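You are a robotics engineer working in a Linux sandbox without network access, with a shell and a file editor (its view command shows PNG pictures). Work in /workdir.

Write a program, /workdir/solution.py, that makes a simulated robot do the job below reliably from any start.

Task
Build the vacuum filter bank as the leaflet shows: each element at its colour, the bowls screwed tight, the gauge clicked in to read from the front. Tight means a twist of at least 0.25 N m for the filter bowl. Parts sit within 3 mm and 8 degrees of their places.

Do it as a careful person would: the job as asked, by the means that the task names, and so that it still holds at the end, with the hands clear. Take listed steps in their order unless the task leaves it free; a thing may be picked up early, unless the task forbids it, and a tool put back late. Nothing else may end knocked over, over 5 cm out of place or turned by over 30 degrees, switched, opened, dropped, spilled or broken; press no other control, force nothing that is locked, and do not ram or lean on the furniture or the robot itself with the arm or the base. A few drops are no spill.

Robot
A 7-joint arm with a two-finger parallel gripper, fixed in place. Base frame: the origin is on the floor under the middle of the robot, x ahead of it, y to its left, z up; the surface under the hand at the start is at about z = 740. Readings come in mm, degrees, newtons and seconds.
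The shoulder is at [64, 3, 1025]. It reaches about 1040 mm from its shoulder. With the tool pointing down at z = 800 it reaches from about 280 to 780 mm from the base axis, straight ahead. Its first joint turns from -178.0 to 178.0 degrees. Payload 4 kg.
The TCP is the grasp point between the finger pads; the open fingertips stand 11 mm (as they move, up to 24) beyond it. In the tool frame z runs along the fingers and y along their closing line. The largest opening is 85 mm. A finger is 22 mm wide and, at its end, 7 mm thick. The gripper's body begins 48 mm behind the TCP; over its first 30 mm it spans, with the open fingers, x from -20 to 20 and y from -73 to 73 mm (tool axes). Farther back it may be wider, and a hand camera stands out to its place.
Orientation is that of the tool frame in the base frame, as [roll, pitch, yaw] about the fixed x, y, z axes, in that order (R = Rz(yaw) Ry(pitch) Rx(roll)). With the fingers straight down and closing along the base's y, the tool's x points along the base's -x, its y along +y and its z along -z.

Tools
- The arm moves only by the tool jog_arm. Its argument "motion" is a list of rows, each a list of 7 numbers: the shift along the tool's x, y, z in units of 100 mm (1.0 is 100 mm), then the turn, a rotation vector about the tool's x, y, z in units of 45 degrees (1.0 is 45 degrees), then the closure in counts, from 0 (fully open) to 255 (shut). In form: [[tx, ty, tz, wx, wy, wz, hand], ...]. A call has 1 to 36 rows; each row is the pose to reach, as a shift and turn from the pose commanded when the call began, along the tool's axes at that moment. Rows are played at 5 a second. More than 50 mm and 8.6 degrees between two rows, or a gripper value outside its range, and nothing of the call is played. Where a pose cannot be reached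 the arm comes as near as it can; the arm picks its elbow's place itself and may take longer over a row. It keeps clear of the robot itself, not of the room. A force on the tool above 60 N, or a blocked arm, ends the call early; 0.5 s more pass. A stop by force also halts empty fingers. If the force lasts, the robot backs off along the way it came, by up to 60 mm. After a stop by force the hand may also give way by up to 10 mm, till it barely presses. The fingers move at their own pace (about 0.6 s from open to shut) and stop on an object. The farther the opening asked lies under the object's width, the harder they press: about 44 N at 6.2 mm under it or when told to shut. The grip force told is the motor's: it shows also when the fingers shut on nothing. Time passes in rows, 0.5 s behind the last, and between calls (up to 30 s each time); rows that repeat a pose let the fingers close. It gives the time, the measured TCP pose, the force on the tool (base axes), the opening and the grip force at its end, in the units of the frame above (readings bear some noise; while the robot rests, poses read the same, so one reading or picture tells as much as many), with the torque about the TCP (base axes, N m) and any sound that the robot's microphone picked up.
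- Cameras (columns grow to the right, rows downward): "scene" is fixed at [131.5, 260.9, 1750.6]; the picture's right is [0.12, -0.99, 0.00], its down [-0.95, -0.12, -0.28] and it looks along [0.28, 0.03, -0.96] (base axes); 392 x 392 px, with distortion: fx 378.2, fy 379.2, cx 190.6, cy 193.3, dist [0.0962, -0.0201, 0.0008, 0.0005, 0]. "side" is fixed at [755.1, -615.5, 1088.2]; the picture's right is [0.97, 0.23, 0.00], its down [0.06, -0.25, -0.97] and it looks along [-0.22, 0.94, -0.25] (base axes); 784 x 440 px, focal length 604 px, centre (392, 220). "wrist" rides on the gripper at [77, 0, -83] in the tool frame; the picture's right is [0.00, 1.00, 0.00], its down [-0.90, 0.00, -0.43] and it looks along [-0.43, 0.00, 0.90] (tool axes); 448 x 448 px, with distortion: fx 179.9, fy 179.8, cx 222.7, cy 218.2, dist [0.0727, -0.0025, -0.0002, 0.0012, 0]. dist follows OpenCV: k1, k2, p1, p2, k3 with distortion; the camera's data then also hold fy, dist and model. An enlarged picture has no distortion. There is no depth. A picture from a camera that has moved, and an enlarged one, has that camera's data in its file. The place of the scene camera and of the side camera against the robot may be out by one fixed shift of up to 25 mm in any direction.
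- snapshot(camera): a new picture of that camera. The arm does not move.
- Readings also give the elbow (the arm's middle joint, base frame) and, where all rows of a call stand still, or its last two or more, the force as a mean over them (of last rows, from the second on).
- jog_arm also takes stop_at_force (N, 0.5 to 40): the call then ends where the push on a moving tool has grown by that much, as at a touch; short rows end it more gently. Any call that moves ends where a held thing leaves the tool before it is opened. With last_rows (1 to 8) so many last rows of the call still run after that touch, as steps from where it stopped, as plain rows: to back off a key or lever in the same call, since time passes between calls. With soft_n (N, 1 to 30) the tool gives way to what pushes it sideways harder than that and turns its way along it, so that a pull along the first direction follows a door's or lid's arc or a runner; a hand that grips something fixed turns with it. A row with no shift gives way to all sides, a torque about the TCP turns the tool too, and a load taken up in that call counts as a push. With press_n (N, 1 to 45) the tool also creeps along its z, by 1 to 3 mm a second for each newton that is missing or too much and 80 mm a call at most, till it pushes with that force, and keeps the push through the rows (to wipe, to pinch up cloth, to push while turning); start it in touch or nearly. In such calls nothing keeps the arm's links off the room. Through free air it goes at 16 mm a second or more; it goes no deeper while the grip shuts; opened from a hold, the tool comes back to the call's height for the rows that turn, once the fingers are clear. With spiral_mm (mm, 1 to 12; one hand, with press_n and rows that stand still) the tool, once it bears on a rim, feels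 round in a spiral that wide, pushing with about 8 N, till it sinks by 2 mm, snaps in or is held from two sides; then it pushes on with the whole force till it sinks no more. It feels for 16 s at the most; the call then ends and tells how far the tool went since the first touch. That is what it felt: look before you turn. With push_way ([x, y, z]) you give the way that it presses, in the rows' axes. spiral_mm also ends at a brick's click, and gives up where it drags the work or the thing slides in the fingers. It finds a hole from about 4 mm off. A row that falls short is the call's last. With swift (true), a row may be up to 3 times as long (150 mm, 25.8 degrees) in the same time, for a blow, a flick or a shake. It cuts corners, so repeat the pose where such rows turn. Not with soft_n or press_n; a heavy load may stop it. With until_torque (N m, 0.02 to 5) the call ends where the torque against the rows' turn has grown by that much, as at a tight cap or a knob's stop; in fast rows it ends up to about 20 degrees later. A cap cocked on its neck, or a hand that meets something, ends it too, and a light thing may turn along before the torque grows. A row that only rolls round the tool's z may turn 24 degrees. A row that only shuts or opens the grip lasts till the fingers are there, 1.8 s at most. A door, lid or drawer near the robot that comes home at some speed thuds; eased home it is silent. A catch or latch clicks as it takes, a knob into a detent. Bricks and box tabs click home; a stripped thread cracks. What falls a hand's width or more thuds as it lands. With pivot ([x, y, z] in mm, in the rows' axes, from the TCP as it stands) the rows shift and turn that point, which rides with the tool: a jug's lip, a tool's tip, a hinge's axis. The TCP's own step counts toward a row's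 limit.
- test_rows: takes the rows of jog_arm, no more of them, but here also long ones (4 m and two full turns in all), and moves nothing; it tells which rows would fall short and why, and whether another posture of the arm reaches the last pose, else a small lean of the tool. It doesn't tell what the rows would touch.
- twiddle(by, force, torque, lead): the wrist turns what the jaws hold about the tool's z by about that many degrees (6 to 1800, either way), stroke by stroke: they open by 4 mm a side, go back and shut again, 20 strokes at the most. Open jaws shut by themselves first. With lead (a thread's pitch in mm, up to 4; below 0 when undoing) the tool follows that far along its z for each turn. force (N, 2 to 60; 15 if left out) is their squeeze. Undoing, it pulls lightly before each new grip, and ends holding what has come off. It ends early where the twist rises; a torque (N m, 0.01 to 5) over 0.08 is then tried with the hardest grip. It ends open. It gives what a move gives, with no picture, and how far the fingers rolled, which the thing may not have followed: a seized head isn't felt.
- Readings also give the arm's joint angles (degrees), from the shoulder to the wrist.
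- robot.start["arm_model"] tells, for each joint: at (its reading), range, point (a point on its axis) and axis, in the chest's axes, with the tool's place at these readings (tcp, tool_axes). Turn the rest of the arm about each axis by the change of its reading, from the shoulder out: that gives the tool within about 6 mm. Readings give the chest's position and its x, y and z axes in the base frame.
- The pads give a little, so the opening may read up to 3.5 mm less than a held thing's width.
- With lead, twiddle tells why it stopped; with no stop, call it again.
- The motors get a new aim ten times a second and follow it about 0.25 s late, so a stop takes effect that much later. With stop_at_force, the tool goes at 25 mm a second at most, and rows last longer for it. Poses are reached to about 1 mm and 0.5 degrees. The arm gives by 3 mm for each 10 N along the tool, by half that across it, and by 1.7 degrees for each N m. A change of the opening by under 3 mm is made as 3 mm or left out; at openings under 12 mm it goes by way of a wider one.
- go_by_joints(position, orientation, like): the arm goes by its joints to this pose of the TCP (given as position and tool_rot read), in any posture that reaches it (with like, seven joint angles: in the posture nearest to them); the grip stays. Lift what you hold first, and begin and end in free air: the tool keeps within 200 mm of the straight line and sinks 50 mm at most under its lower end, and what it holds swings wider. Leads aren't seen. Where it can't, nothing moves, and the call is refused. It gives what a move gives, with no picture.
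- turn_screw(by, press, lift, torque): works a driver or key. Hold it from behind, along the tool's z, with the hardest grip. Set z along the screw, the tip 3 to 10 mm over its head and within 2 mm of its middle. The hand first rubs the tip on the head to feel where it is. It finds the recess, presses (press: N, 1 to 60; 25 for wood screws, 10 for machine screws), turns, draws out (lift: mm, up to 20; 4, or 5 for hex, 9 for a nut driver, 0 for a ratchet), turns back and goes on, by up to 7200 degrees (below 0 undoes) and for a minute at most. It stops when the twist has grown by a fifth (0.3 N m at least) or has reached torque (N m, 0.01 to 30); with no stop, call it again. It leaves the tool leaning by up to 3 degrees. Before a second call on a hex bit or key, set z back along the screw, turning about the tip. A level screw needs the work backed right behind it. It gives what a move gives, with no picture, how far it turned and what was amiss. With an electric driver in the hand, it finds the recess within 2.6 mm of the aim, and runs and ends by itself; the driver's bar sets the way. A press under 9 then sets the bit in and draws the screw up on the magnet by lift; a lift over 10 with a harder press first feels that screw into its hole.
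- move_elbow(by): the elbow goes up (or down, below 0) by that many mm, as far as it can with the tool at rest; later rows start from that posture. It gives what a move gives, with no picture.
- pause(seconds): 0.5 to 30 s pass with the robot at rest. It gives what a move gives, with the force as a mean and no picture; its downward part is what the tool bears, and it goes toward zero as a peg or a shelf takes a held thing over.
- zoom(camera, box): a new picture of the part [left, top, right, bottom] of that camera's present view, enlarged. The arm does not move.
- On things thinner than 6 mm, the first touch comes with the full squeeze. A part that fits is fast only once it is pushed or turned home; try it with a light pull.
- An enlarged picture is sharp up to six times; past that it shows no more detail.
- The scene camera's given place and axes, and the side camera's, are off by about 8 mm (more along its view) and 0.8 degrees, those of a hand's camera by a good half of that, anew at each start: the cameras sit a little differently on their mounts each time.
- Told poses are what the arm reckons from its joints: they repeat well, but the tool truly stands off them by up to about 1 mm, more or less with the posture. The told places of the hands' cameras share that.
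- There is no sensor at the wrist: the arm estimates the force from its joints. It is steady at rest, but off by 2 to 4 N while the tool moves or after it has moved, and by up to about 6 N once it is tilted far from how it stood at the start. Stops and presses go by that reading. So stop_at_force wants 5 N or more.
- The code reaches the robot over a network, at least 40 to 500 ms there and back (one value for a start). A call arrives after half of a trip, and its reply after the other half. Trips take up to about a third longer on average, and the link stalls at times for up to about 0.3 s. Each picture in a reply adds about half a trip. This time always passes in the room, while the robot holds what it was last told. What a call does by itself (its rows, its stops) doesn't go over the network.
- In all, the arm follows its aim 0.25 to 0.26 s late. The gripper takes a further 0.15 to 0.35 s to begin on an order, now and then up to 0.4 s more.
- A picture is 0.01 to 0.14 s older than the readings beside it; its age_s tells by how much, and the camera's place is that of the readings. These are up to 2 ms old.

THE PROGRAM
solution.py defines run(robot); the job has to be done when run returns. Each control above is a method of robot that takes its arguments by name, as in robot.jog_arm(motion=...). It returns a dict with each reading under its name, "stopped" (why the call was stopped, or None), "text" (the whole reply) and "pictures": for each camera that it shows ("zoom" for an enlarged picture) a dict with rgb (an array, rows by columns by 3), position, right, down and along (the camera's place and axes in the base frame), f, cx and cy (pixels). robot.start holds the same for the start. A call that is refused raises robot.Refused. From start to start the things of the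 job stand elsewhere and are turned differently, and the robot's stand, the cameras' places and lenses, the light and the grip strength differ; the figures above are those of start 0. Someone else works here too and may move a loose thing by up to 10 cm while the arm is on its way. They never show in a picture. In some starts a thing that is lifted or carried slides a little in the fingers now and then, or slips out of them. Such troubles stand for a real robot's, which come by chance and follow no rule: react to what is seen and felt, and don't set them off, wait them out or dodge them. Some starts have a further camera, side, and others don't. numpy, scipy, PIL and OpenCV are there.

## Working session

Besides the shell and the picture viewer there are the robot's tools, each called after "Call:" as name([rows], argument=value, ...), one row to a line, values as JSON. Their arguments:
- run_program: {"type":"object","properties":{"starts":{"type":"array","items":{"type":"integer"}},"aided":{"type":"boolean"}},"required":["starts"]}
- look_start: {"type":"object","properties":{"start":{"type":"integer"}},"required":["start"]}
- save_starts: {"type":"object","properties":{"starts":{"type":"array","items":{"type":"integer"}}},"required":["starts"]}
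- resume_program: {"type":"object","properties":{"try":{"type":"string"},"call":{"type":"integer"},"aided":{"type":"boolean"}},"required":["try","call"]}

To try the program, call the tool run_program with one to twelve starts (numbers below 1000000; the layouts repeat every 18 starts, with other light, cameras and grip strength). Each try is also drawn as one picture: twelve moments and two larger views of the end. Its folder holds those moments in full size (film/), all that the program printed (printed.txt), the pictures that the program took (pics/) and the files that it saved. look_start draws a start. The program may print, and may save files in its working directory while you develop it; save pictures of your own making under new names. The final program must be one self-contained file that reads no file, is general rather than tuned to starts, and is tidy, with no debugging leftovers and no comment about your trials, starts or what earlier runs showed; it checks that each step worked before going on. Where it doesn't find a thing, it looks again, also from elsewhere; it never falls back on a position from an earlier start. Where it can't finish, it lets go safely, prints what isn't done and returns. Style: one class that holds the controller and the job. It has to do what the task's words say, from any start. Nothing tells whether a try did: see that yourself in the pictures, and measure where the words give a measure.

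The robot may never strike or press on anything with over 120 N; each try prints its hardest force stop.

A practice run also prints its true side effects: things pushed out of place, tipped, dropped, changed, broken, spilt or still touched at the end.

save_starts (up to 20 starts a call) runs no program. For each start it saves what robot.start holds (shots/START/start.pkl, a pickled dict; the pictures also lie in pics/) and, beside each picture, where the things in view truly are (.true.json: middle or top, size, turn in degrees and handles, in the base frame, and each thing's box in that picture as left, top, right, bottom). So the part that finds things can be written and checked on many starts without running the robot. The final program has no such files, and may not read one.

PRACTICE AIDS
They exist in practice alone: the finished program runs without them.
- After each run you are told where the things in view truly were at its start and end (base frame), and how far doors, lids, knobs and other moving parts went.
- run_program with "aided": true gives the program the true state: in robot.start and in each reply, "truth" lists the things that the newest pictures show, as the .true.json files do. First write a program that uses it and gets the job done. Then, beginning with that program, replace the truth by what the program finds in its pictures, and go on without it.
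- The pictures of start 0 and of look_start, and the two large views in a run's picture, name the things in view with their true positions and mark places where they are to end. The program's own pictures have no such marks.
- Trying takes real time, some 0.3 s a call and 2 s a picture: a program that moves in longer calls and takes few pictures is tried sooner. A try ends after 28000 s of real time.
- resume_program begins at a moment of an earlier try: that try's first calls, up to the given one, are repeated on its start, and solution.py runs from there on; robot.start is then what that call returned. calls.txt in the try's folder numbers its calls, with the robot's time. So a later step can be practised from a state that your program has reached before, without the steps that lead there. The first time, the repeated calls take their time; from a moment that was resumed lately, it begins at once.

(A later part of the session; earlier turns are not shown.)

```bash
cd /workdir; cat src/60_arm.py src/65_grip.py src/70_job.py
```

```text
# ---------------------------------------------------------------- the hand and the arm

POINT_DOWN = pose(np.diag([1.0, -1.0, -1.0]))
FULL_OPENING = 85.2


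def counts_for(opening):
    return float(np.clip(round((FULL_OPENING - opening) / 0.3335), 0, 255))


def tip_reach(opening):
    """How far the fingertips stand beyond the TCP; they swing forward as they shut."""
    return 11.0 + math.sqrt(57.5 ** 2 - (37.0 - (85.4 - opening) / 2) ** 2) - 44.0


def hand_boxes(opening):
    """The hand in the tool frame: (low corner, high corner, margin wanted round it)."""
    h, tip = opening / 2, tip_reach(opening)
    finger = [(11, h, h + 7, tip - 38, tip, 0.0), (8, h + 7, h + 13.5, tip - 38, tip - 5, 0.5),
              (14, h - 1, h + 31, tip - 58, tip - 38, 1.5), (19.5, max(h - 16, 0), max(h + 30, 52), -72, tip - 54, 3.0)]
    boxes = [((-x, min(s * y0, s * y1), z0), (x, max(s * y0, s * y1), z1), margin)
             for x, y0, y1, z0, z1, margin in finger for s in (-1, 1)]
    return boxes + [((-20, -70, -108), (20, 70, -62), 4.0), ((-54, -38, -140), (38, 38, -92), 5.0),
                    ((64, -15, -114), (100, 15, -80), 6.0), ((38, -49, -172), (78, 49, -138), 6.0)]


def hand_shape(opening):
    """What of the hand can stand in the hand camera's way."""
    return make_shape(boxes=[box[:2] for box in hand_boxes(opening)[:-2]])


def box_points(low, high, spacing):
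    grid = np.stack(np.meshgrid(*(np.linspace(a, b, 1 + math.ceil((b - a) / spacing)) for a, b in zip(low, high))), -1)
    grid = grid.reshape(-1, 3)
    return grid[(np.isclose(grid, low) | np.isclose(grid, high)).any(1)]


@functools.lru_cache(maxsize=None)
def hand_balls(opening):
    """The hand and the wrist as balls in the tool frame: rows of x, y, z, radius."""
    balls = [(0, 0, z, 52.0) for z in range(-170, -331, -40)]
    for low, high, margin in hand_boxes(opening):
        balls += [(*point, margin) for point in box_points(low, high, 4.5 + 3.0 * margin)]
    return np.array(balls, float)


def shape_distance(shape, points):
    """Distance of points (in the shape's frame) from the shape; below nil inside it."""
    distance = np.full(len(points), np.inf)
    for x, y, r, bottom, top in np.concatenate([shape.cylinders, shape.glass]):
        out = np.hypot(points[:, 0] - x, points[:, 1] - y) - r
        over = np.abs(points[:, 2] - (bottom + top) / 2) - (top - bottom) / 2
        distance = np.minimum(distance, np.hypot(np.maximum(out, 0), np.maximum(over, 0))
                              + np.minimum(np.maximum(out, over), 0))
    for low, high in shape.boxes:
        out = np.abs(points - (low + high) / 2) - (high - low) / 2
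        distance = np.minimum(distance, np.linalg.norm(np.maximum(out, 0), axis=1) + np.minimum(out.max(1), 0))
    return distance


def clearance(balls, poses, things, enough=20.0):
    """The least gap, up to enough, between balls carried through poses and the things (shape, pose)."""
    points = np.concatenate([apply(T, balls[:, :3]) for T in poses])
    radii = np.tile(balls[:, 3], len(poses))
    least = enough
    for shape, T in things:
        local = apply(inverse(T), points)
        near = np.all(np.abs(local - shape.bounds.mean(0)) - radii[:, None] < np.ptp(shape.bounds, axis=0) / 2 + least, 1)
        if near.any():
            least = min(least, float((shape_distance(shape, local[near]) - radii[near]).min()))
    return least


def arm_measures(start):
    """Shoulder place, link lengths and joint ranges from the robot's own arm model."""
    model, chest = start["arm_model"], np.array(start["chest position"], float)
    points = np.array(model["point"] + [model["tcp"]], float)
    upper, fore, hand = (np.linalg.norm(points[b] - points[a]) for a, b in ((1, 3), (3, 5), (5, 7)))
    return Record(shoulder=chest + (*points[0, :2], points[1, 2]), upper=upper, fore=fore, hand=hand,
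                  ranges=np.array(model["range"], float))


def postures(arm, tools):
    """For tool poses: the easiest elbow-up joint angles, and their strain (infinite where out of reach)."""
    tools = np.asarray(tools).reshape(-1, 4, 4)
    wrist = tools[:, :3, 3] - arm.hand * tools[:, :3, 2] - arm.shoulder
    span = np.linalg.norm(wrist, axis=1)
    bend = np.arccos(np.clip((span ** 2 - arm.upper ** 2 - arm.fore ** 2) / (2 * arm.upper * arm.fore), -1, 1))
    lift = np.arccos(wrist[:, 2] / span) - np.arctan2(arm.fore * np.sin(bend), arm.upper + arm.fore * np.cos(bend))
    swing = np.arctan2(wrist[:, 1], wrist[:, 0])
    upright = Rotation.from_euler("ZY", np.stack([swing, lift], 1))
    elbow = Rotation.from_rotvec(bend[:, None] * (0, 1, 0))
    best, least = np.zeros((len(tools), 7)), np.full(len(tools), np.inf)
    for swivel in (0, -15, 15, -30, 30):
        upper = Rotation.from_rotvec(unit(wrist) * math.radians(swivel)) * upright
        u = upper.as_matrix()
        w = (upper * elbow).inv().as_matrix() @ tools[:, :3, :3] * (-1, -1, 1)
        back = np.where(u[:, 0, 2] * np.cos(swing) + u[:, 1, 2] * np.sin(swing) < 0, -1.0, 1.0)
        q = np.degrees(np.stack([
            np.arctan2(back * u[:, 1, 2], back * u[:, 0, 2]), back * np.arccos(np.clip(u[:, 2, 2], -1, 1)),
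            -np.arctan2(back * u[:, 2, 1], -back * u[:, 2, 0]), bend, -np.arctan2(w[:, 1, 2], w[:, 0, 2]),
            np.arccos(np.clip(w[:, 2, 2], -1, 1)), -np.arctan2(w[:, 2, 1], -w[:, 2, 0])], 1))
        room = np.minimum(q - arm.ranges[:, 0], arm.ranges[:, 1] - q) - (20, 10, 20, 6, 40, 6, 20)
        room = np.column_stack([room, q[:, 5] - 12, q[:, 3] - 17])
        strain = ((np.maximum(1 - room / 25, 0) ** 2).sum(1) * 1.5 + (q[:, 6] / 130) ** 2 + (q[:, 4] / 120) ** 2
                  + (swivel / 25) ** 2)
        strain = np.where(room.min(1) < 0, np.inf, strain)
        better = strain < least
        best[better], least[better] = q[better], strain[better]
    return best, least


def stance(arm, T):
    """A tool pose as bearing and distance from the shoulder, height, lean (two angles) and spin."""
    offset = T[:3, 3] - arm.shoulder
    local = turn(z=-heading(offset)) @ pose(T[:3, :3]) @ POINT_DOWN
    lean = unit(np.cross(UP, local[:3, 2])) * angle_between(UP, local[:3, 2])
    spin = heading((turn(*-lean) @ local)[:3, 0])
    return np.array([heading(offset), np.hypot(*offset[:2]), T[2, 3], lean[0], lean[1], spin])


def stance_pose(arm, bearing, distance, height, lean_x=0.0, lean_y=0.0, spin=0.0):
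    return (shift(*arm.shoulder[:2]) @ turn(z=bearing) @ shift(distance, 0, height)
            @ turn(lean_x, lean_y) @ turn(z=spin) @ POINT_DOWN)


def within_reach(arm, T):
    """The pose drawn in toward the robot as far as the arm's length demands."""
    wrist = T[:3, 3] - arm.hand * T[:3, 2] - arm.shoulder
    allowed = math.sqrt(max((arm.upper + arm.fore - 6.0) ** 2 - wrist[2] ** 2, 0.0))
    return shift(*-unit(wrist[:2]) * max(np.hypot(*wrist[:2]) - allowed, 0.0)) @ T


def between(A, B, f):
    """The pose a fraction f of the way from A to B."""
    move, rotation = twist_of(inverse(A) @ B)
    return A @ shift(*(f * move)) @ turn(*(f * rotation))


def pace(way, step):
    """Poses along a way, one for each row, at most step mm apart, starting and ending gently."""
    legs = [twist_of(inverse(A) @ B) for A, B in zip(way, way[1:])]
    marks = np.cumsum([0.0] + [max(np.linalg.norm(move) / step, np.linalg.norm(rotation) / 7.5, 1e-6)
                               for move, rotation in legs])
    speeds = np.ones(max(1, math.ceil(marks[-1])))
    if marks[-1] > 2:
        speeds = np.concatenate([[0.35, 0.7], speeds[2:], [0.7, 0.35]])
    rows = np.interp(np.cumsum(speeds) / speeds.sum() * marks[-1], marks, np.arange(len(way)))
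    return [between(way[k], way[k + 1], at - k) for at in rows for k in [min(int(at), len(way) - 2)]]


# ---------------------------------------------------------------- ways to hold a part

PAD_HALF_WIDTH, PAD_LENGTH = 11.0, 36.0
JAW_PLAY, SQUEEZE, APPROACH = 11.0, 7.5, 85.0
STEEPEST = 77.0


def grips_for(kind):
    """Ways to take an upright part across its axis: (tool pose in the part's frame, lean from the axis, cost)."""
    low, high = kind.wall
    axis, tips, grips = np.linspace(low, high, 50)[:, None] * UP, tip_reach(kind.width), []
    for lean, (rank, (at, depth)) in itertools.product(range(-150, 151, 15), enumerate(kind.bites)):
        grip = shift(z=at) @ turn(y=lean) @ POINT_DOWN @ shift(z=depth - tips)
        x, _, z = apply(inverse(grip), axis).T
        on_pad = (np.abs(x) < PAD_HALF_WIDTH) & (z < tips) & (z > tips - PAD_LENGTH)
        if on_pad.mean() >= min(10.0 / (high - low), 0.75):
            grips.append((grip, abs(lean), 0.5 * rank))
    return grips


def slant(tool):
    """How far the fingers point off straight down."""
    return angle_between(tool[:3, 2], -UP)


def presenting(kind, in_hand, lying=False):
    """The tool pose that stands a held part on the origin, or lays it there."""
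    axis = (POINT_DOWN @ in_hand)[:3, 2]
    goal = unit(axis * (1, 1, 0)) if lying else UP
    tool = turn(*unit(np.cross(axis, goal)) * angle_between(axis, goal)) @ POINT_DOWN
    return set_on_origin(kind, tool @ in_hand) @ tool


def facing_hand(kind, in_hand):
    """A held part's pose, named so that a part with like ends has its top toward the hand."""
    return in_hand @ kind.other_way if kind.either_way and in_hand[2, 2] > 0 else in_hand


# ---------------------------------------------------------------- the job

TABLE = make_shape(boxes=[((-1500, -1500, -60), (1500, 1500, 0))])
COLUMN = make_shape(cylinders=[(0, 0, 150, -1100, -200), (0, 0, 80, -200, 150)])
CARRY_Z = TABLE_Z + 125.0
SAFE_Z = TABLE_Z + 380.0
SQUINT = -6.0
SURVEY_SPOTS = ([(-330, 10), (330, 10), (0, -10)], [(-480, -40), (-380, 240), (-60, 130)],
                [(380, 240), (560, 0)], [(-280, -170), (280, -170)], [(-700, 100), (-560, 400), (640, 300)])


class FilterBankBuilder:
    """Drives the arm and builds the filter bank.  A step that fails raises RuntimeError and is tried anew."""

    def __init__(self, robot):
        self.robot = robot
        self.arm = arm_measures(robot.start)
        self.note(robot.start)
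        self.aim = self.tool
        self.opening = FULL_OPENING
        self.lens = robot.start["pictures"]["wrist"]
        self.told_mount = inverse(self.tool) @ told_camera(self.lens)
        self.camera_seat = np.eye(4)
        self.manifold = self.labels = None
        self.surroundings = [(TABLE, shift(z=TABLE_Z)), (COLUMN, shift(*self.arm.shoulder))]
        self.boards, self.fittings, self.leaflet = [], [], []
        self.parts = []
        self.held = self.retreat = None
        self.thorough = False

    # ------------------------------------------------------------ moving

    def note(self, reply):
        """Take in the readings of a reply; gives why its call was stopped, or None."""
        self.reply = reply
        self.tool = pose(Rotation.from_euler("xyz", reply["tool_rot"], degrees=True).as_matrix(), reply["position"])
        self.width = reply["gripper_width"]
        return reply["stopped"]

    def play(self, poses, **options):
        """Take the tool through poses, a row for each; gives why it stopped short, or None."""
        while poses:
            twists = [twist_of(inverse(self.aim) @ T) for T in poses[:36]]
            rows = [[*(move / 100), *(rotation / 45), counts_for(self.opening)] for move, rotation
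                    in itertools.takewhile(lambda twist: np.linalg.norm(twist[1]) < 165, twists)]
            stop = self.note(self.robot.jog_arm(motion=np.array(rows).tolist(), **options))
            self.aim, poses = poses[len(rows) - 1], poses[len(rows):]
            if not stop and "out of reach" in self.reply["text"]:
                stop = "out of reach"
            if stop:
                self.aim = self.tool
                return stop
        return None

    def move(self, *way, step=30.0):
        """A free move along a way that ends at rest."""
        stop = self.play(pace([self.aim, *way], step) + [way[-1]] * 2)
        if stop:
            raise RuntimeError(f"a move ended early ({stop})")

    def feel(self, target, force=8.0, step=4.0):
        """Move slowly toward a pose; tells whether something was touched on the way."""
        return bool(self.play(pace([self.aim, target], step) + [target], stop_at_force=force))

    def set_jaws(self, opening):
        self.opening = min(opening, FULL_OPENING)
        return self.play([self.aim] * 2)

    def things(self, but=None):
        """All that the hand has to keep off, as shapes and poses."""
        return self.surroundings + self.leaflet + self.fixtures() + self.standing(but)

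    def standing(self, but=None):
        return [(part.kind.shape, part.pose) for part in self.parts if part is not but and part is not self.held]

    def fixtures(self):
        return self.boards + self.fittings + ([] if self.manifold is None else [(MANIFOLD, self.manifold)])

    def bulk(self):
        """The hand and what it holds, as balls in the tool frame."""
        balls = hand_balls(round(self.width))
        if self.held:
            points = apply(self.held.in_hand, self.held.kind.skin)
            balls = np.concatenate([balls, np.column_stack([points, np.zeros(len(points))])])
        return balls

    def easiest(self, poses, costs, room):
        """The number of the best pose, by its cost, the arm's strain and room(number) in mm; None if none will do."""
        costs = np.asarray(costs) + postures(self.arm, poses)[1]
        best, least = None, np.inf
        for k in np.argsort(costs):
            if costs[k] >= least:
                break
            gap = room(k)
            total = costs[k] + 4.0 * max(0.0, 1.0 - gap / 8.0) ** 2
            if gap > 0 and total < least:
                best, least = k, total
        return best

    def route(self, target):
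        """A clear way to a pose: up to the carrying height, round the robot's axis and down."""
        balls, start, end = self.bulk(), stance(self.arm, self.aim), stance(self.arm, target)
        count = 2 + int(np.abs((end - start) / (3, 30, 30, 8, 8, 8)).max())

        def raised(T, floor):
            return shift(z=max(0.0, floor - (apply(T, balls[:, :3])[:, 2] - balls[:, 3]).min())) @ T

        for floor, inward in ((CARRY_Z, 0), (CARRY_Z, 80), (CARRY_Z, 160), (CARRY_Z + 70, 80), (CARRY_Z + 160, 0)):
            way = []
            for f in np.linspace(0, 1, count + inward // 20):
                at = start + f * (end - start)
                at[1] = max(at[1] - inward * math.sin(math.pi * f) ** 0.5, min(at[1], 380.0))
                way.append(within_reach(self.arm, raised(stance_pose(self.arm, *at), floor)))
            ends = min(clearance(balls, [T], self.things()) for T in (way[0], way[-1]))
            if clearance(balls, way, self.things()) >= np.clip(ends - 1.0, 2.0, 15.0):
                return way + [target]
        raise RuntimeError("no clear way")

    def travel(self, target):
        self.move(*self.route(target), step=30.0 if self.held else 42.0)

    def unfold(self):
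        """Rise, and bring the arm into its easiest posture with the hand camera on the far side."""
        self.move(shift(z=max(SAFE_Z - self.tool[2, 3], 1.0)) @ self.aim)
        bearing = float(np.clip(stance(self.arm, self.tool)[0], -30, 30))
        target = stance_pose(self.arm, bearing, 400.0, SAFE_Z)
        self.note(self.robot.go_by_joints(position=target[:3, 3].tolist(), orientation=[180.0, 0.0, bearing],
                                          like=postures(self.arm, target)[0][0].tolist()))
        self.aim = self.tool

    # ------------------------------------------------------------ looking

    def view_of(self, picture):
        view = make_view(picture, told_camera(picture) @ self.camera_seat)
        view.told = told_camera(picture)
        view.tool = view.told @ inverse(self.told_mount)
        view.hand = (hand_shape(self.width), view.tool)
        return view

    def snapshot(self):
        return self.view_of(self.robot.snapshot(camera="wrist")["pictures"]["wrist"])

    def zoom(self, point, size):
        """An enlarged view of the hand camera, size mm wide at the point."""
        x, y, depth = apply(inverse(self.tool @ self.told_mount @ self.camera_seat), point)
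        flat, limit = np.array([x, y]) / depth, min(np.shape(self.lens["rgb"])[:2])
        middle = (self.lens["cx"], self.lens["cy"]) + self.lens["f"] * flat * (1 + self.lens["dist"][0] * flat @ flat)
        side = int(np.clip(self.lens["f"] * size / depth, limit / 6, limit))
        left, top = (int(v) for v in np.clip(middle - side / 2, 0, limit - side))
        return self.view_of(self.robot.zoom(camera="wrist", box=[left, top, left + side, top + side])["pictures"]["zoom"])

    def look(self, point, size, distance, lean=(0.0, 0.0), spin=0.0):
        """Bring the camera over a point, as near to the given lean and spin as is easy, and take a view."""
        camera = turn(y=SQUINT) @ shift(0, 0, -distance) @ turn(y=-SQUINT) @ shift(*-(self.told_mount @ self.camera_seat)[:3, 3])
        frame = shift(*point) @ turn(z=heading(point - self.arm.shoulder))
        changes = np.array(list(itertools.product((0, -15, 15), (0, -12, -24, -36, 12), (0, -30, 30, -60, 60, -90, 90))))
        options = [frame @ turn(*(lean + change[:2])) @ turn(z=spin + change[2]) @ POINT_DOWN @ camera
                   for change in changes]
        k = self.easiest(options, np.abs(changes) @ (1 / 8, 1 / 8, 1 / 25),
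                         lambda k: clearance(self.bulk(), [options[k]], self.things(), 30.0) - 18.0)
        if k is None:
            raise RuntimeError("no place to look from")
        self.travel(options[k])
        return self.zoom(point, size)
```

```bash
cd /workdir; cat src/75_scene.py src/80_handle.py src/85_fit.py; cat devlog.py exp4.py t2.py show.py dev.py build.py
```

```text
    # ------------------------------------------------------------ the fixed things

    def locate_manifold(self):
        """Look round from high up till the manifold is found."""
        first = stance(self.arm, self.tool)[0]
        for bearing, distance in [(first, 400.0), *itertools.product((-30, 10, 50, -70, 90), (420.0, 540.0))]:
            self.move(stance_pose(self.arm, bearing, distance, SAFE_Z), step=42.0)
            guess = find_manifold(self.snapshot(), 0.45)
            if guess is not None:
                bearing, distance = stance(self.arm, guess)[:2]
                self.move(stance_pose(self.arm, bearing, np.clip(distance - 60.0, 330.0, 520.0), SAFE_Z), step=42.0)
                self.manifold = find_manifold(self.zoom(guess[:3, 3], 440.0), 0.55)
                if self.manifold is not None:
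                    return
        raise RuntimeError("the manifold is not to be seen")

    def calibrate_camera(self):
        """View the manifold from all round, to learn how the hand camera truly sits and what the labels' colours are."""
        views, poses = [], []
        for lean, spin in (((0, 0), 0), ((0, -32), 0), ((0, -10), 90), ((30, 0), 80), ((-30, 0), -80), ((0, -10), -90)):
            view = self.look(apply(self.manifold, (0, 0, BAR_TOP)), 290.0, 240.0, lean, spin)
            T = fit(MANIFOLD, self.manifold, [view], (10, 10, 12, 1, 1, 2), (8, 6, 4, 3, 2, 1.5, 1), lambda v: [v.hand])
            if edge_support(MANIFOLD, T, view, [view.hand]) < 0.5:
                T = find_manifold(view, 0.55)
            if T is not None:
                views.append(view)
                poses.append(T)
        if len(views) < 4:
            raise RuntimeError("the manifold is not seen well enough")
        level = shift(*self.manifold[:2, 3], TABLE_Z) @ turn(z=heading(self.manifold[:3, 0]))
        self.camera_seat, self.manifold = calibrate(views, poses, level, lambda v: [v.hand])
        self.labels = np.median([label_colours(view, self.manifold) for view in views], axis=0)

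    def locate_leaflet(self):
        """Find the leaflet, which stands tall enough to be in the hand's way."""
        for x in (0, -250, 250):
            view = self.look(apply(self.manifold, (x, 240, 60)), 620.0, 470.0, (0, -28))
            yaws = heading(self.manifold[:3, 0]) + np.arange(-45, 46, 3)
            found = find_level(LEAFLET, view, level_places(view, 5), yaws, LEAFLET_LEAN)
            if found and found[0][0] > 0.4:
                self.leaflet = [(LEAFLET, found[0][1])]
                return

    def note_board(self, view):
        """Add a parts board that the view shows, if it is a new one."""
        view = blanked(view, self.leaflet + [(MANIFOLD, self.manifold)])
        yaws = heading(self.manifold[:3, 0]) + np.arange(-45, 46, 3)
        for support, T in find_level(BOARD, view, level_places(view, 6), yaws)[:1]:
            if support > 0.5 and all(np.linalg.norm(T[:3, 3] - known[:3, 3]) > 200 for _, known in self.boards):
                has_stands = edge_support(RING_STANDS, T, view, [view.hand], 1.5) > 0.45
                self.boards.append((BOARD, T))
                self.fittings.append((RING_STANDS if has_stands else GAUGE_BLOCK, T))

    # ------------------------------------------------------------ the parts

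    def lacking(self, kind):
        return (1 if kind is GAUGE else len(STATIONS)) - sum(part.kind is kind for part in self.parts)

    def without_known(self, view, kind, but=None):
        """The view with what is known already blanked out; a ring may lie right on a fixed thing."""
        fixed = [] if kind is RING or self.thorough else self.fittings + [(MANIFOLD, self.manifold)]
        return blanked(view, self.leaflet + fixed + self.standing(but))

    def survey(self, kinds, first=None):
        """Look over the table, near the point first to begin with, till no part of these kinds is lacking."""
        rounds = [apply(self.manifold, [(x, y, 0) for x, y in spots]) for spots in SURVEY_SPOTS]
        for spots in ([] if first is None else [[first]]) + rounds:
            if not any(self.lacking(kind) for kind in kinds):
                return
            views = []
            for spot in spots:
                try:
                    views.append(self.look(spot, 440.0, 380.0, (0, -8)))
                except RuntimeError as trouble:
                    print(f"skipped a look: {trouble}")
                    continue
                if len(self.boards) < 2:
                    self.note_board(views[-1])
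            for kind in kinds:
                self.collect(kind, views)

    def collect(self, kind, views):
        """Examine the likeliest sightings of a kind in wide views, till none of it is lacking."""
        if not self.lacking(kind):
            return
        sightings = [sighting for view in views for sighting in
                     find_parts(kind, self.without_known(view, kind), self.fixtures(), self.labels)]
        tried = []
        for support, T in sorted(sightings, key=lambda sighting: -sighting[0]):
            middle = middle_of(kind, T)
            taken = tried + [middle_of(part.kind, part.pose) for part in self.parts if not part.placed]
            if support < 0.42 or not self.lacking(kind) or len(tried) > 6:
                break
            if all(np.linalg.norm((middle - other)[:2]) > 0.4 * kind.width + 8 for other in taken):
                tried.append(middle)
                self.examine(kind, middle)

    def examine(self, kind, middle):
        """Look closely from two sides; a part of that kind that is there joins the known ones.  Gives it, or None."""
        size = kind.size + 65.0
        first = self.without_known(self.look(middle, size, 215.0, (22, -12)), kind)
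        sightings = find_parts(kind, first, self.fixtures(), self.labels, middle, 30.0)[:4]
        if not sightings or sightings[0][0] < 0.35:
            return None
        views = [first, self.without_known(self.look(middle_of(kind, sightings[0][1]), size, 215.0, (-22, -12)), kind)]
        poses = [settle(kind, T, views, lambda v: [v.hand]) for _, T in sightings]
        supports = [np.mean([edge_support(kind.shape, T, v, [v.hand], 0.5) for v in views]) for T in poses]
        T = poses[int(np.argmax(supports))]
        colours = [part_colour(kind, T, view, [view.hand]) for view in views]
        if max(supports) < 0.45 or not all(right_colour(kind, colour, self.labels) for colour in colours):
            return None
        part = Record(kind=kind, pose=T, views=views, placed=False, station=None, dial_read=False)
        if kind is ELEMENT:
            part.station = station_for(np.mean(colours, axis=0), self.labels)
            if part.station is None or any(other.kind is kind and other.station == part.station for other in self.parts):
                return None
        if kind is GAUGE:
            readings = [reading for reading in (read_dial(T, view) for view in views) if reading is not None]
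            if readings:
                part.pose, part.dial_read = readings[0], True
            elif T[2, 2] > 0.9:
                return None
        self.parts.append(part)
        return part

    # ------------------------------------------------------------ taking and setting down

    def room(self, poses, openings, part):
        """The gap round the hand in these poses; fixed things, whose places are sure, may come nearer."""
        balls = np.concatenate([hand_balls(round(opening)) for opening in openings])
        fixed = clearance(balls, poses, self.surroundings + self.fixtures(), 4.0) - 0.3
        return min(clearance(balls, poses, self.leaflet + self.standing(part), 10.0) - 1.5, 3.0 * fixed)

    def plan_grip(self, part, seat):
        """The best tool pose in a part's frame: along its axis if it can go to its seat so, else one to set it up by."""
        kind = part.kind
        ends = [np.eye(4), kind.other_way] if kind.either_way else [np.eye(4)]
        spins = [turn(z=heading(part.pose[2, :3]) + spin) for spin in range(0, 360, 15)]
        grips, costs = [], []
        for spin, end, (grip, lean, cost) in itertools.product(spins, ends, grips_for(kind)):
            grip = spin @ end @ grip
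            tool = part.pose @ grip
            if slant(tool) > STEEPEST or abs(tool[2, 1]) > (0.8 if lean == 0 else 0.2):
                continue
            if lean == 0 and kind is GAUGE and not (part.dial_read and self.seating(part, inverse(grip), seat)):
                cost += 12.0
            elif lean:
                cost += 12.0 + (lean / 50) ** 2 if lean < STEEPEST else 24.0 + ((lean - 90) / 50) ** 2
            grips.append(grip)
            costs.append(cost + (slant(tool) / 40) ** 2)
        tools = [part.pose @ grip for grip in grips]
        opening = kind.width + JAW_PLAY

        def room(k):
            way = [tools[k] @ shift(z=-back) for back in (0, 15, 30, 50, APPROACH)] + [shift(z=40) @ tools[k]]
            gap = min(self.room(way, [opening], part), self.room(way[:1], [kind.width], part))
            if gap <= 0 or clearance(hand_balls(round(opening)), way[:1], [(kind.shape, part.pose)]) < 1.0:
                return 0.0
            in_hand = facing_hand(kind, inverse(grips[k]))
            return gap if costs[k] < 12.0 or self.staging(part, in_hand) is not None else 0.0

        costs = np.array(costs) + 0.3 * postures(self.arm, [tool @ shift(z=-APPROACH) for tool in tools])[1]
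        k = self.easiest(tools, costs, room)
        if k is None:
            raise RuntimeError(f"no way to take the {kind.name}")
        return grips[k]

    def pick(self, part, seat):
        """Take a part and lift it clear."""
        kind, grip = part.kind, self.plan_grip(part, seat)
        self.opening = kind.width + JAW_PLAY
        self.travel(part.pose @ grip @ shift(z=-APPROACH))
        self.confirm(part, self.zoom(middle_of(kind, part.pose), kind.size + 65.0))
        grasp = part.pose @ grip
        self.move(grasp @ shift(z=8.0 - APPROACH))
        self.retreat = self.aim
        if self.feel(grasp):
            self.parts.remove(part)
            raise RuntimeError(f"the hand met something on its way to the {kind.name}")
        self.set_jaws(kind.width - SQUEEZE)
        if abs(self.width - kind.width + 1.0) > 4.0:
            self.parts.remove(part)
            raise RuntimeError(f"the jaws did not shut on the {kind.name}")
        part.in_hand = facing_hand(kind, inverse(self.tool) @ part.pose)
        part.in_hand[1, 3] -= middle_of(kind, part.in_hand)[1]
        self.held, self.retreat = part, None
        if self.feel(shift(z=25.0) @ self.aim, force=15.0):
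            raise RuntimeError(f"the {kind.name} did not come up")

    def confirm(self, part, view):
        """Refine a part's pose by one more view; if it is no longer there, forget it."""
        kind, view = part.kind, self.without_known(view, part.kind, but=part)
        T = settle(kind, part.pose, part.views + [view], lambda v: [v.hand], (1.5, 1, 0.7, 0.6))
        if edge_support(kind.shape, T, view, [view.hand], 0.5) < 0.4:
            self.parts.remove(part)
            raise RuntimeError(f"the {kind.name} is not where it was")
        spin = heading((inverse(T) @ part.pose)[:3, 0])
        part.pose = T @ turn(z=spin)

    def check_hold(self, view):
        """Measure how the held part sits in the jaws, between which it may have slid or swung."""
        part, kind = self.held, self.held.kind
        if self.width < kind.width - 5.0:
            raise RuntimeError(f"the {kind.name} has left the hand")
        view = Record(**{**vars(view), "camera": inverse(view.tool) @ view.camera})
        fingers, pads = [(view.hand[0], np.eye(4))], np.array([0.0, 0.0, tip_reach(kind.width) - 8.0])
        results = []
        for slide, swing in itertools.product((0, 3, 7, 12), (0, -9, 9, -22, 22)):
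            down = view.tool[:3, :3].T @ -UP * (slide, 0, slide)
            T = shift(*(pads + down)) @ turn(y=swing) @ shift(*-pads) @ part.in_hand
            T = fit(kind.shape, T, [view], (3, 0.25, 3, 0.3, 5, 0.3), (2.5, 1.5, 1, 0.7, 0.5), lambda _: fingers,
                    apply(inverse(T), pads))
            results.append((edge_support(kind.shape, T, view, fingers, 0.35) - (0.04 if slide or swing else 0.0), T))
        support, T = max(results, key=lambda result: result[0])
        if support < 0.35:
            raise RuntimeError(f"the {kind.name} is not seen in the hand")
        part.in_hand = T
        return support

    def seating(self, part, in_hand, seat):
        """The best tool pose, in a list, that brings a held part to a seat on the manifold; empty if there is none."""
        kind, home = part.kind, self.manifold @ seat
        if kind is GAUGE:
            tools = [home @ inverse(in_hand)]
        else:
            tools = [home @ turn(z=spin) @ inverse(in_hand) for spin in range(0, 360, 15)]
        aside = [np.linalg.norm((apply(tool, self.told_mount[:3, 3]) - apply(self.manifold, (0, -60, 0)))[:2]) / 60
                 for tool in tools]
        k = self.easiest(tools, aside, lambda k: self.room(
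            [shift(z=up) @ tools[k] for up in (3, 20, 45)], [kind.width + JAW_PLAY], part))
        return [] if k is None else [tools[k]]

    def free_spots(self, part, radius):
        """Level spots on the table or a board, between the fixed things, with nothing else within radius."""
        corners = np.concatenate([apply(T, [(x, y, 0) for x in shape.bounds[:, 0] for y in shape.bounds[:, 1]])
                                  for shape, T in self.fixtures()] + [[T[:3, 3]] for _, T in self.leaflet])
        known = cv2.convexHull(corners[:, :2].astype(np.float32))
        grid = apply(self.manifold, list(itertools.product(range(-440, 441, 40), range(-140, 181, 40), [0])))
        spots = []
        for spot in grid:
            heights = ground(circle_points(*spot[:2], radius, 0, 12), self.fixtures())
            ball = np.array([[*spot[:2], heights[0] + 15.0, radius]])
            if (np.ptp(heights) < 0.5 and heights[0] < TABLE_Z + 10 and cv2.pointPolygonTest(known, spot[:2], True) > radius
                    and clearance(ball, [np.eye(4)], self.leaflet + self.fittings + self.standing(part)
                                  + [(MANIFOLD, self.manifold)]) > 12.0):
                spots.append((*spot[:2], heights[0]))
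        return np.reshape(spots, (-1, 3))

    def staging(self, part, in_hand):
        """The best tool pose that sets a held part down within easy reach, upright if it can be; or None."""
        kind = part.kind
        lying = angle_between(in_hand[:3, 2], -UP) > STEEPEST + 6
        base = presenting(kind, in_hand, lying)
        spots = self.free_spots(part, max(kind.width, kind.height * lying) / 2 + 16.0)
        ease = (np.linalg.norm((spots - self.arm.shoulder)[:, :2], axis=1) - 500.0) ** 2 / 120 ** 2
        ease += np.linalg.norm((spots - part.pose[:3, 3])[:, :2], axis=1) / 200
        choices = list(itertools.product(np.argsort(ease)[:25], range(0, 360, 20)))
        tools = [shift(*spots[k]) @ turn(z=spin) @ base for k, spin in choices]
        if not tools:
            return None

        def room(k):
            way = [shift(z=up) @ tools[k] for up in (0, 30, 60)] + [tools[k] @ shift(z=-back) for back in (25, 50)]
            return self.room(way, [kind.width + JAW_PLAY], part)

        k = self.easiest(tools, [ease[k] for k, _ in choices], room)
        return None if k is None else tools[k]

    def set_down(self):
        """Set the held part on a free spot, and find it there."""
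        part, kind = self.held, self.held.kind
        tool = self.staging(part, part.in_hand)
        if tool is None:
            raise RuntimeError(f"no place to set the {kind.name} down")
        self.travel(shift(z=25.0) @ tool)
        planned = tool @ part.in_hand
        self.check_hold(self.zoom(apply(self.tool, middle_of(kind, part.in_hand)), kind.size + 50.0))
        tool = planned @ turn(z=heading((inverse(planned) @ tool @ part.in_hand)[:3, 0])) @ inverse(part.in_hand)
        self.move(shift(z=12.0) @ tool)
        self.feel(shift(z=-3.0) @ tool, force=6.0, step=1.5)
        self.let_go()
        self.parts.remove(part)
        return self.examine(kind, middle_of(kind, planned))

    def let_go(self):
        """Open the jaws and draw the fingers back."""
        part, self.held = self.held, None
        part.pose = self.tool @ part.in_hand
        self.set_jaws(part.kind.width + JAW_PLAY)
        self.move(self.aim @ shift(z=-50.0), step=12.0)

    # ------------------------------------------------------------ fitting parts

    def track_manifold(self, view):
        """Refine the manifold's pose by a close view; the parts on it go along."""
        blockers = [view.hand] + self.standing() + ([(self.held.kind.shape, view.tool @ self.held.in_hand)] if self.held else [])
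        T = fit(MANIFOLD, self.manifold, [view], (2, 2, 1.5, 0.01, 0.01, 0.5), (3, 2, 1.5, 1, 0.7, 0.6), lambda _: blockers)
        match = match_edges(MANIFOLD, T, view, blockers, 0.6)
        support = 0.0 if match is None else float(np.mean(match.weights))
        if support < 0.35:
            raise RuntimeError("the manifold is not where it was")
        for part in self.parts:
            if part.placed:
                part.pose = T @ inverse(self.manifold) @ part.pose
        self.manifold = T
        return support

    def line_up(self, seat):
        """Bring the held part over its seat, by sight; gives the tool pose that has it home."""
        part, kind = self.held, self.held.kind
        lift = shift(z=kind.entry - kind.seat + 10.0)
        tool = self.seating(part, part.in_hand, seat)[0]
        self.travel(shift(z=12.0) @ lift @ tool)
        for _ in range(4):
            view = self.zoom(apply(self.tool, middle_of(kind, part.in_hand)), 190.0)
            self.check_hold(view)
            self.track_manifold(view)
            home = self.manifold @ seat
            if kind is not GAUGE:
                home = home @ turn(z=heading((inverse(home) @ tool @ part.in_hand)[:3, 0]))
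            tool = home @ inverse(part.in_hand)
            off, swing = twist_of(inverse(lift @ home) @ view.tool @ part.in_hand)
            if np.hypot(*off[:2]) < 1.5 and np.linalg.norm(swing) < 2.0 and off[2] < 5.0:
                return tool
            self.move(lift @ tool)
        raise RuntimeError(f"the {kind.name} does not keep its place in the hand")
import pickle, time, traceback
def P(T): return '%s %s'%(np.round(T[:3,3],1).tolist(), np.round(twist_of(T)[1],1).tolist())
def overlay(view,items,scale=1):
    im=cv2.resize(np.clip(view.rgb*(150/np.percentile(view.rgb,85)),0,255).astype(np.uint8),None,fx=scale,fy=scale,interpolation=cv2.INTER_CUBIC)
    for shape,T in items:
        Pt,Tn,vis=outline(shape,apply(inverse(T),view.camera[:3,3]))
        for u in project(view,apply(T,Pt[vis])):
            if np.abs(u).max()<5000: cv2.circle(im,tuple(int(round(x)) for x in (u+0.5)*scale-0.5),1,(255,0,255),-1)
    return im
class Dev(FilterBankBuilder):
    def __init__(self,robot):
        self.shots=[]; self.tag='start'; super().__init__(robot)
    def say(self,*a): print('[%5.0f #%d]'%(self.reply['time'],len(self.shots)-1),*a)
    def view_of(self,pic):
        v=super().view_of(pic); v.n=len(self.shots)
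        self.shots.append(dict(pic=pic,width=self.width,tag=self.tag,manifold=self.manifold,boards=list(self.boards),parts=[(p.kind.name,p.pose,p.placed) for p in self.parts],held=self.held and (self.held.kind.name,self.held.in_hand))); return v
    def note(self,reply):
        r=super().note(reply)
        extra=[l for l in reply['text'].split('\n') if l.split(':')[0] not in ('time','position','tool_rot','force','ft_torque','gripper_width','gripper_force','joint angles','elbow','chest position','chest axes','mean force',"joints allow a turn about the tool's z of",'truth')]
        if (r or extra) and reply['time']>0: self.say('   !',reply['position'],'F',reply['force'],'w',reply['gripper_width'],' | '.join(extra)[:300] or r)
        return r
    def move(self,*way,**k):
        try: super().move(*way,**k)
        finally:
            q=np.array(self.reply['joint angles']); w=postures(self.arm,self.tool)
            if np.abs(wrap(q-w[0][0])).max()>self.qlimit: self.say('   q',q.round().astype(int).tolist(),'want',w[0][0].round().astype(int).tolist(),stance(self.arm,self.tool).round().astype(int).tolist())
    qlimit=25
    def calibrate_camera(self):
        self.tag='cal'; super().calibrate_camera(); self.say('seat',P(self.camera_seat),'manifold',P(self.manifold))
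    def locate_leaflet(self):
        self.tag='leaf'; super().locate_leaflet(); self.say('leaflet',[(T[:2,3].round(),round(heading(T[:3,0]))) for _,T in self.leaflet])
    def survey(self,kinds,first=None):
        self.tag='survey'; super().survey(kinds,first); self.say('survey: boards',[(s is RING_STANDS,T[:2,3].round()) for s,T in self.fittings],'lacking',[self.lacking(k) for k in (RING,TUBE,ELEMENT,BOWL,GAUGE)])
    def examine(self,kind,middle):
        self.tag='examine'; p=super().examine(kind,middle); self.tag='survey'
        self.say('examine',kind.name,middle.round(),'->',p and (middle_of(kind,p.pose).round(1).tolist(),'tilt',round(angle_between(p.pose[:3,2],UP),1),[round(edge_support(kind.shape,p.pose,v,[v.hand],.5),2) for v in p.views],p.station,p.dial_read and round(heading(p.pose[:3,0]),1)))
        return p
    def dump(self):
        pickle.dump(dict(shots=self.shots,seat=self.camera_seat,manifold=self.manifold,told_mount=self.told_mount,labels=self.labels,boards=self.boards,leaflet=self.leaflet,fittings=self.fittings),open('shots.pkl','wb'))
    def plan_grip(self,part,seat):
        t=time.process_time(); g=super().plan_grip(part,seat); self.say('grip',part.kind.name,'at',part.pose[:3,3].round(),'stance',stance(self.arm,part.pose@g).round().astype(int).tolist(),'lean',round(angle_between(g[:3,2],-UP)),'%.1fs'%(time.process_time()-t)); return g
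    def confirm(self,part,view):
        self.shots[-1]['tag']='confirm'; T=part.pose
        try: super().confirm(part,view)
        finally: self.say('confirm',round(edge_support(part.kind.shape,part.pose,self.without_known(view,part.kind,part),[view.hand],.5),2),P(inverse(T)@part.pose))
    def check_hold(self,view):
        self.shots[-1]['tag']='hold'; T=self.held.in_hand; s=super().check_hold(view); N=self.held.in_hand; self.shots[-1]['hold']=(self.held.kind.name,N)
        self.say('hold',round(s,2),'foot moved',(N[:3,3]-T[:3,3]).round(2).tolist(),'swing',twist_of(N@inverse(T))[1].round(1).tolist(),'w',self.width,self.reply['gripper_force']); return s
    def track_manifold(self,view):
        T=self.manifold; s=super().track_manifold(view); self.say('track',round(s,2),P(inverse(T)@self.manifold),'aim-tool',(self.aim[:3,3]-view.tool[:3,3]).round(2).tolist()); return s
    def state(self,tag):
        r=self.reply; self.say(tag,'p',r['position'],'rot',r['tool_rot'],'F',r['force'],'T',r['ft_torque'],'w',r['gripper_width'],r['gripper_force'],'aim-tool',(self.aim[:3,3]-self.tool[:3,3]).round(2).tolist())
def run(robot):
    d=Dev(robot)
    try:
        d.unfold(); d.locate_manifold(); d.calibrate_camera(); d.locate_leaflet()
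        d.survey((RING,ELEMENT,GAUGE,BOWL,TUBE))
        for kind in (RING,TUBE,ELEMENT):
            for k,x in enumerate(STATIONS):
                part=[p for p in d.parts if p.kind is kind and not p.placed and p.station in (None,k)][0]
                seat=shift(x,0,kind.seat)
                d.pick(part,seat); tool=d.line_up(seat)
                d.move(shift(z=kind.entry-kind.seat+4)@tool); d.state('pre')
                t=d.feel(shift(z=-2)@tool,8.0,2.5); d.state('in %s %s'%(t,P(inverse(tool)@d.tool)))
                d.let_go(); part.placed=True; part.pose=d.manifold@seat
                v=d.zoom(middle_of(kind,part.pose),150); d.shots[-1]['tag']='after'
    except Exception: traceback.print_exc()
    d.dump()
exec(open('/workdir/dev.py').read())
KN={k.name:k for k in (RING,TUBE,ELEMENT,BOWL,GAUGE)}
def load(R):
    if not R.startswith('runs'): R=glob.glob('/workdir/runs/'+R)[-1]
    D=pickle.load(open(R+'/shots.pkl','rb')); V=[]
    for s in D['shots']:
        v=make_view(s['pic'],told_camera(s['pic'])@D['seat']); v.told=told_camera(s['pic']); v.tag=s['tag']; v.tool=v.told@inverse(D['told_mount']); v.hand=(hand_shape(s['width']),v.tool); v.shot=s; V.append(v)
    return D,V
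# show.py RUN cols n n n...   overlays what was known at the next shot
exec(open('/workdir/t2.py').read())
D,V=load(sys.argv[1]); ims=[]
for a in sys.argv[3:]:
    n=int(a.rstrip('r')); v=V[n]; s=V[min(n+1,len(V)-1)].shot; items=[]
    if not a.endswith('r'):
        items=[(KN[k].shape,T) for k,T,_ in s['parts']]+D.get('leaflet',[])
        if s['manifold'] is not None: items.append((MANIFOLD,s['manifold']))
    im=overlay(v,items,1); cv2.putText(im,'%d %s'%(n,v.tag),(4,16),0,0.55,(255,255,0),2); ims.append(im)
save('/workdir/v/a.png',ims,int(sys.argv[2]))
import pickle,glob,sys
from scipy.optimize import least_squares
open('/tmp/all.py','w').write(''.join(open(f).read() for f in sorted(glob.glob('/workdir/src/[0-9]*.py'))))
exec(compile(open('/tmp/all.py').read(),'/tmp/all.py','exec'))
def overlay(view,items,scale=2):
    im=cv2.resize(np.clip(view.rgb*(150/np.percentile(view.rgb,85)),0,255).astype(np.uint8),None,fx=scale,fy=scale,interpolation=cv2.INTER_CUBIC)
    for shape,T in items:
        P,Tn,vis=outline(shape,apply(inverse(T),view.camera[:3,3]))
        for u in project(view,apply(T,P[vis])):
            if np.abs(u).max()<5000: cv2.circle(im,tuple(int(round(x)) for x in (u+0.5)*scale-0.5),1,(255,0,255),-1)
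    return im
def save(path,ims,cols):
    h=max(i.shape[0] for i in ims); w=max(i.shape[1] for i in ims); rows=(len(ims)+cols-1)//cols
    W=np.zeros((h*rows,w*cols,3),np.uint8)
    for k,i in enumerate(ims): W[h*(k//cols):h*(k//cols)+i.shape[0],w*(k%cols):w*(k%cols)+i.shape[1]]=i
    cv2.imwrite(path,W[...,::-1])
def dimfit(views,build,par,free,reaches,verbose=True):
    """par: dict; build(par)->list of (shape,T,view indices); camera correction in par c0..c5"""
    told=[v.told for v in views]
    def cam(p,i): return told[i]@shift(p['c0'],p['c1'],p['c2'])@turn(p['c3'],p['c4'],p['c5'])
    for reach in reaches:
        obs=[]
        for i,v in enumerate(views): v.camera=cam(par,i)
        for k,(shape,T,idx) in enumerate(build(par)):
            for i in idx:
                v=views[i]; eye=apply(inverse(T),v.camera[:3,3]); P,Tn,vis=outline(shape,eye)
                px,n=edge_normals(v,apply(T,P),Tn@T[:3,:3].T); vis&=inside(v,px,8)
                if vis.sum()<3: continue
                ppm=v.focal[0]/np.linalg.norm(eye)
                off,w=nearest_edges(v,px[vis],n[vis],max(2,reach*ppm))
                obs.append((k,i,vis,px[vis]+off[:,None]*n[vis],n[vis],w/ppm))
        def res(x):
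            p=dict(par); p.update(zip(free,x)); B=build(p); out=[]
            for k,i,vis,tg,n,w in obs:
                shape,T,_=B[k]; c=cam(p,i); P,_,_=outline(shape,apply(inverse(T),c[:3,3]))
                out.append(((project(views[i],apply(T,P[vis]),c)-tg)*n).sum(1)*w)
            return np.concatenate(out+[0.003*(x-x0)])
        x0=np.array([par[f] for f in free],float)
        r=least_squares(lambda d:res(x0+d),0*x0,loss='cauchy',f_scale=max(0.12,reach/4),max_nfev=8); par.update(zip(free,x0+np.clip(r.x,-reach,reach)))
        if verbose: print(reach,'med',np.median(np.abs(r.fun)).round(3))
    for i,v in enumerate(views): v.camera=cam(par,i)
    return par
import glob,sys
body=''.join(open(f).read() for f in sorted(glob.glob('/workdir/src/[0-9]*.py')))
for extra in sys.argv[1:]: body+='\n\n'+open(extra).read()
open('/workdir/solution.py','w').write(body)
compile(body,'solution.py','exec')
print(len(body.split('\n')),'lines')
```

```bash
cd /workdir; grep -v "   q " runs/011_start10/printed.txt | cut -c1-330 | head -70; echo; grep "   q " runs/011_start10/printed.txt | cut -c1-160 | head -40
```

```text
[   70 #7] seat [-3.1, 1.2, 1.8] [-0.0, 0.2, 0.3] manifold [447.9, -93.0, 739.6] [0.0, -0.2, -95.6]
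[   75 #8] leaflet [(array([691.,  10.]), -87)]
[  106 #13] examine seal ring [380. 220. 754.] -> ([382.0, 220.9, 756.2], 'tilt', 6.7, [0.72, 0.52], None, False)
[  114 #15] examine seal ring [381. 307. 753.] -> ([380.9, 306.4, 755.2], 'tilt', 17.7, [0.58, 0.5], None, False)
[  122 #17] examine seal ring [381. 135. 760.] -> ([382.3, 136.0, 756.2], 'tilt', 7.0, [0.74, 0.49], None, False)
[  134 #19] examine filter element [515. 162. 765.] -> ([512.4, 167.0, 768.0], 'tilt', 0.0, [0.84, 0.8], 0, False)
[  142 #21] examine filter element [529. 219. 763.] -> ([528.4, 220.1, 767.7], 'tilt', 0.0, [0.83, 0.81], 2, False)
[  150 #23] examine filter element [533. 341. 764.] -> ([531.2, 340.1, 767.9], 'tilt', 0.0, [0.84, 0.83], 1, False)
[  174 #25] examine vacuum gauge [ 498. -482.  766.] -> None
[  181 #27] examine vacuum gauge [ 495. -401.  767.] -> None
[  189 #29] examine vacuum gauge [ 497. -326.  766.] -> None
[  196 #31] examine vacuum gauge [ 403. -397.  766.] -> None
[  211 #33] examine filter bowl [ 502. -485.  775.] -> ([503.6, -485.6, 783.0], 'tilt', 0.0, [0.72, 0.72], None, False)
[  218 #35] examine filter bowl [ 502. -319.  780.] -> ([503.4, -315.5, 783.2], 'tilt', 0.0, [0.69, 0.7], None, False)
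[  225 #37] examine filter bowl [ 500. -401.  780.] -> ([503.4, -400.4, 783.1], 'tilt', 0.0, [0.7, 0.71], None, False)
[  237 #39] examine core tube [455. 220. 764.] -> ([456.3, 219.9, 771.9], 'tilt', 0.0, [0.75, 0.81], None, False)
[  245 #41] examine core tube [328. 307. 765.] -> ([330.3, 304.2, 772.1], 'tilt', 0.0, [0.75, 0.61], None, False)
[  251 #42] examine core tube [ 244. -112.  748.] -> None
[  284 #47] examine core tube [629.  66. 763.] -> ([630.6, 65.9, 764.4], 'tilt', 0.0, [0.74, 0.69], None, False)
[  327 #53] examine vacuum gauge [ 399. -402.  766.] -> None
[  344 #56] survey: boards [(False, array([ 449., -401.])), (True, array([448., 220.]))] lacking [0, 0, 0, 0, 1]
[  344 #56] grip seal ring at [382. 221. 754.] stance [34, 390, 775, 6, -3, 21] lean 0 0.2s
[  356 #57] confirm 0.54 [0.0, 0.0, 0.5] [-0.8, 1.7, -0.0]
[  366 #57]    ! [384.5, 215.7, 782.0] F [-1.0, -1.0, 0.4] w 41.0 stopped in row 4: the held thing left the tool; the commanded pose is now the measured one
Traceback (most recent call last):
  File "solution.py", line 1380, in run
    d.pick(part,seat); tool=d.line_up(seat)
    ~~~~~~^^^^^^^^^^^
  File "solution.py", line 1176, in pick
    raise RuntimeError(f"the {kind.name} did not come up")
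RuntimeError: the seal ring did not come up

[    2 #-1]    q [-32, 38, -94, 78, 39, 102, 127] want [-18, 15, -44, 79, 10, 90, 154] [15, 402, 1120, 0, 0, 165]
[   54 #2]    q [-23, 3, 3, 138, -11, 19, 82] want [-94, 12, -79, 138, 30, 22, 38] [-22, 327, 910, 2, -20, 68]
[   67 #5]    q [57, 50, 62, 98, -15, 64, -89] want [21, 36, 0, 97, 26, 68, -130] [3, 411, 882, -29, 9, -97]
[   70 #6]    q [46, 18, 64, 121, -25, 43, -72] want [-4, 12, 0, 119, 3, 39, -102] [-6, 378, 926, -2, -10, -98]
[   75 #7]    q [57, -10, 58, 102, 15, 55, -13] want [-11, -3, 0, 101, 0, 54, 0] [-11, 433, 1130, 0, -28, 0]
[   80 #8]    q [70, 13, 52, 101, -12, 64, 14] want [28, 10, 0, 100, 0, 62, 0] [28, 414, 1027, 0, -8, 0]
[   85 #9]    q [-6, 29, 69, 89, -32, 74, 29] want [-50, 19, 0, 87, 0, 66, 1] [-50, 482, 1031, 0, -8, 1]
[   90 #10]    q [51, -10, 58, 115, 11, 62, -12] want [-14, -3, 0, 114, 0, 62, 0] [-14, 313, 1029, 0, -8, 1]
[  101 #11]    q [28, 23, 35, 132, -53, 49, 83] want [1, 21, 0, 131, -42, 39, 69] [25, 315, 862, 23, -8, 10]
[  106 #12]    q [122, 50, 89, 133, -43, 41, 28] want [67, 20, 0, 131, 42, 39, -68] [42, 315, 866, -24, -9, -8]
[  110 #13]    q [55, 34, 56, 124, -62, 62, 85] want [15, 25, 0, 123, -41, 40, 62] [36, 369, 860, 23, -9, 8]
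[  114 #14]    q [121, 49, 80, 125, -41, 39, 24] want [71, 25, 0, 123, 42, 39, -63] [50, 370, 857, -23, -9, -7]
[  118 #15]    q [32, 26, 64, 138, -56, 60, 96] want [-16, 17, 0, 136, -41, 39, 74] [12, 275, 868, 24, -8, 11]
[  122 #16]    q [118, 52, 96, 138, -44, 43, 30] want [60, 17, 0, 136, 42, 39, -73] [32, 275, 867, -24, -8, -9]
[  130 #17]    q [34, 37, 60, 117, -63, 68, 80] want [-6, 26, 0, 116, -38, 43, 55] [12, 409, 873, 23, -9, 7]
[  134 #18]    q [95, 54, 85, 118, -45, 48, 29] want [45, 26, 0, 116, 39, 43, -55] [26, 407, 877, -24, -10, -6]
[  138 #19]    q [38, 39, 56, 112, -64, 69, 76] want [1, 30, 0, 110, -37, 44, 52] [18, 443, 870, 23, -10, 7]
[  142 #20]    q [95, 54, 82, 112, -43, 50, 26] want [48, 29, 0, 110, 37, 45, -50] [31, 442, 877, -23, -10, -6]
[  146 #21]    q [47, 44, 52, 99, -63, 70, 66] want [15, 35, 0, 98, -34, 48, 44] [30, 508, 872, 23, -10, 6]
[  150 #22]    q [97, 56, 76, 100, -41, 52, 22] want [56, 35, 0, 99, 34, 48, -43] [41, 505, 876, -23, -10, -5]
[  170 #23]    q [-35, 53, 59, 85, -70, 80, 60] want [-66, 42, 0, 84, -31, 54, 36] [-53, 577, 877, 23, -10, 5]
[  174 #24]    q [5, 65, 82, 85, -50, 64, 24] want [-31, 41, 0, 83, 31, 54, -35] [-44, 578, 885, -23, -11, -4]
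[  177 #25]    q [-28, 48, 60, 98, -68, 77, 68] want [-63, 36, 0, 96, -34, 49, 43] [-48, 517, 878, 23, -10, 6]
[  181 #26]    q [18, 61, 83, 98, -48, 58, 27] want [-24, 35, 0, 96, 34, 50, -42] [-38, 518, 882, -23, -10, -5]
[  185 #27]    q [-21, 43, 60, 106, -66, 73, 73] want [-59, 31, 0, 105, -35, 46, 48] [-43, 471, 876, 23, -10, 6]
[  189 #28]    q [31, 58, 84, 108, -46, 54, 28] want [-15, 30, 0, 106, 36, 46, -48] [-31, 464, 883, -23, -10, -5]
[  192 #29]    q [-34, 41, 60, 110, -65, 72, 75] want [-73, 30, 0, 109, -36, 45, 50] [-56, 450, 876, 23, -10, 6]
[  196 #30]    q [20, 57, 84, 111, -47, 52, 29] want [-27, 29, 0, 109, 37, 45, -50] [-44, 449, 878, -23, -10, -6]
[  207 #31]    q [-37, 51, 55, 84, -67, 79, 57] want [-65, 42, 0, 82, -30, 55, 35] [-53, 581, 885, 23, -10, 5]
[  211 #32]    q [5, 62, 79, 83, -44, 63, 21] want [-30, 41, 0, 82, 30, 56, -34] [-43, 582, 896, -23, -11, -4]
[  214 #33]    q [-22, 40, 56, 106, -62, 71, 70] want [-58, 30, 0, 104, -35, 48, 46] [-42, 471, 889, 23, -10, 6]
[  218 #34]    q [32, 54, 82, 106, -42, 53, 25] want [-14, 29, 0, 105, 35, 48, -45] [-30, 469, 895, -23, -10, -5]
[  222 #35]    q [-30, 44, 55, 96, -64, 74, 64] want [-62, 35, 0, 95, -32, 51, 41] [-48, 520, 890, 23, -10, 6]
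[  225 #36]    q [18, 57, 79, 96, -42, 56, 23] want [-23, 34, 0, 95, 33, 51, -40] [-37, 522, 896, -23, -11, -5]
[  233 #37]    q [35, 29, 46, 122, -56, 58, 78] want [1, 24, 0, 121, -39, 42, 59] [21, 377, 872, 23, -9, 8]
[  237 #38]    q [105, 42, 75, 122, -26, 38, 10] want [56, 23, 0, 121, 39, 43, -58] [36, 378, 880, -24, -9, -6]
[  240 #39]    q [50, 24, 44, 129, -54, 54, 81] want [17, 20, 0, 128, -40, 41, 65] [40, 332, 871, 23, -8, 9]
[  245 #40]    q [134, 56, 97, 129, -48, 51, 35] want [79, 19, 0, 127, 39, 42, -63] [56, 331, 880, -24, -9, -8]
[  251 #41]    q [-46, 44, 65, 132, -42, 78, 114] want [-90, 29, 0, 131, -23, 55, 78] [-58, 184, 852, 33, 16, 27]
[  256 #42]    q [90, 32, 76, 90, -35, 75, 33] want [44, 19, 0, 88, 0, 65, 0] [44, 478, 1026, 0, -8, 1]
```

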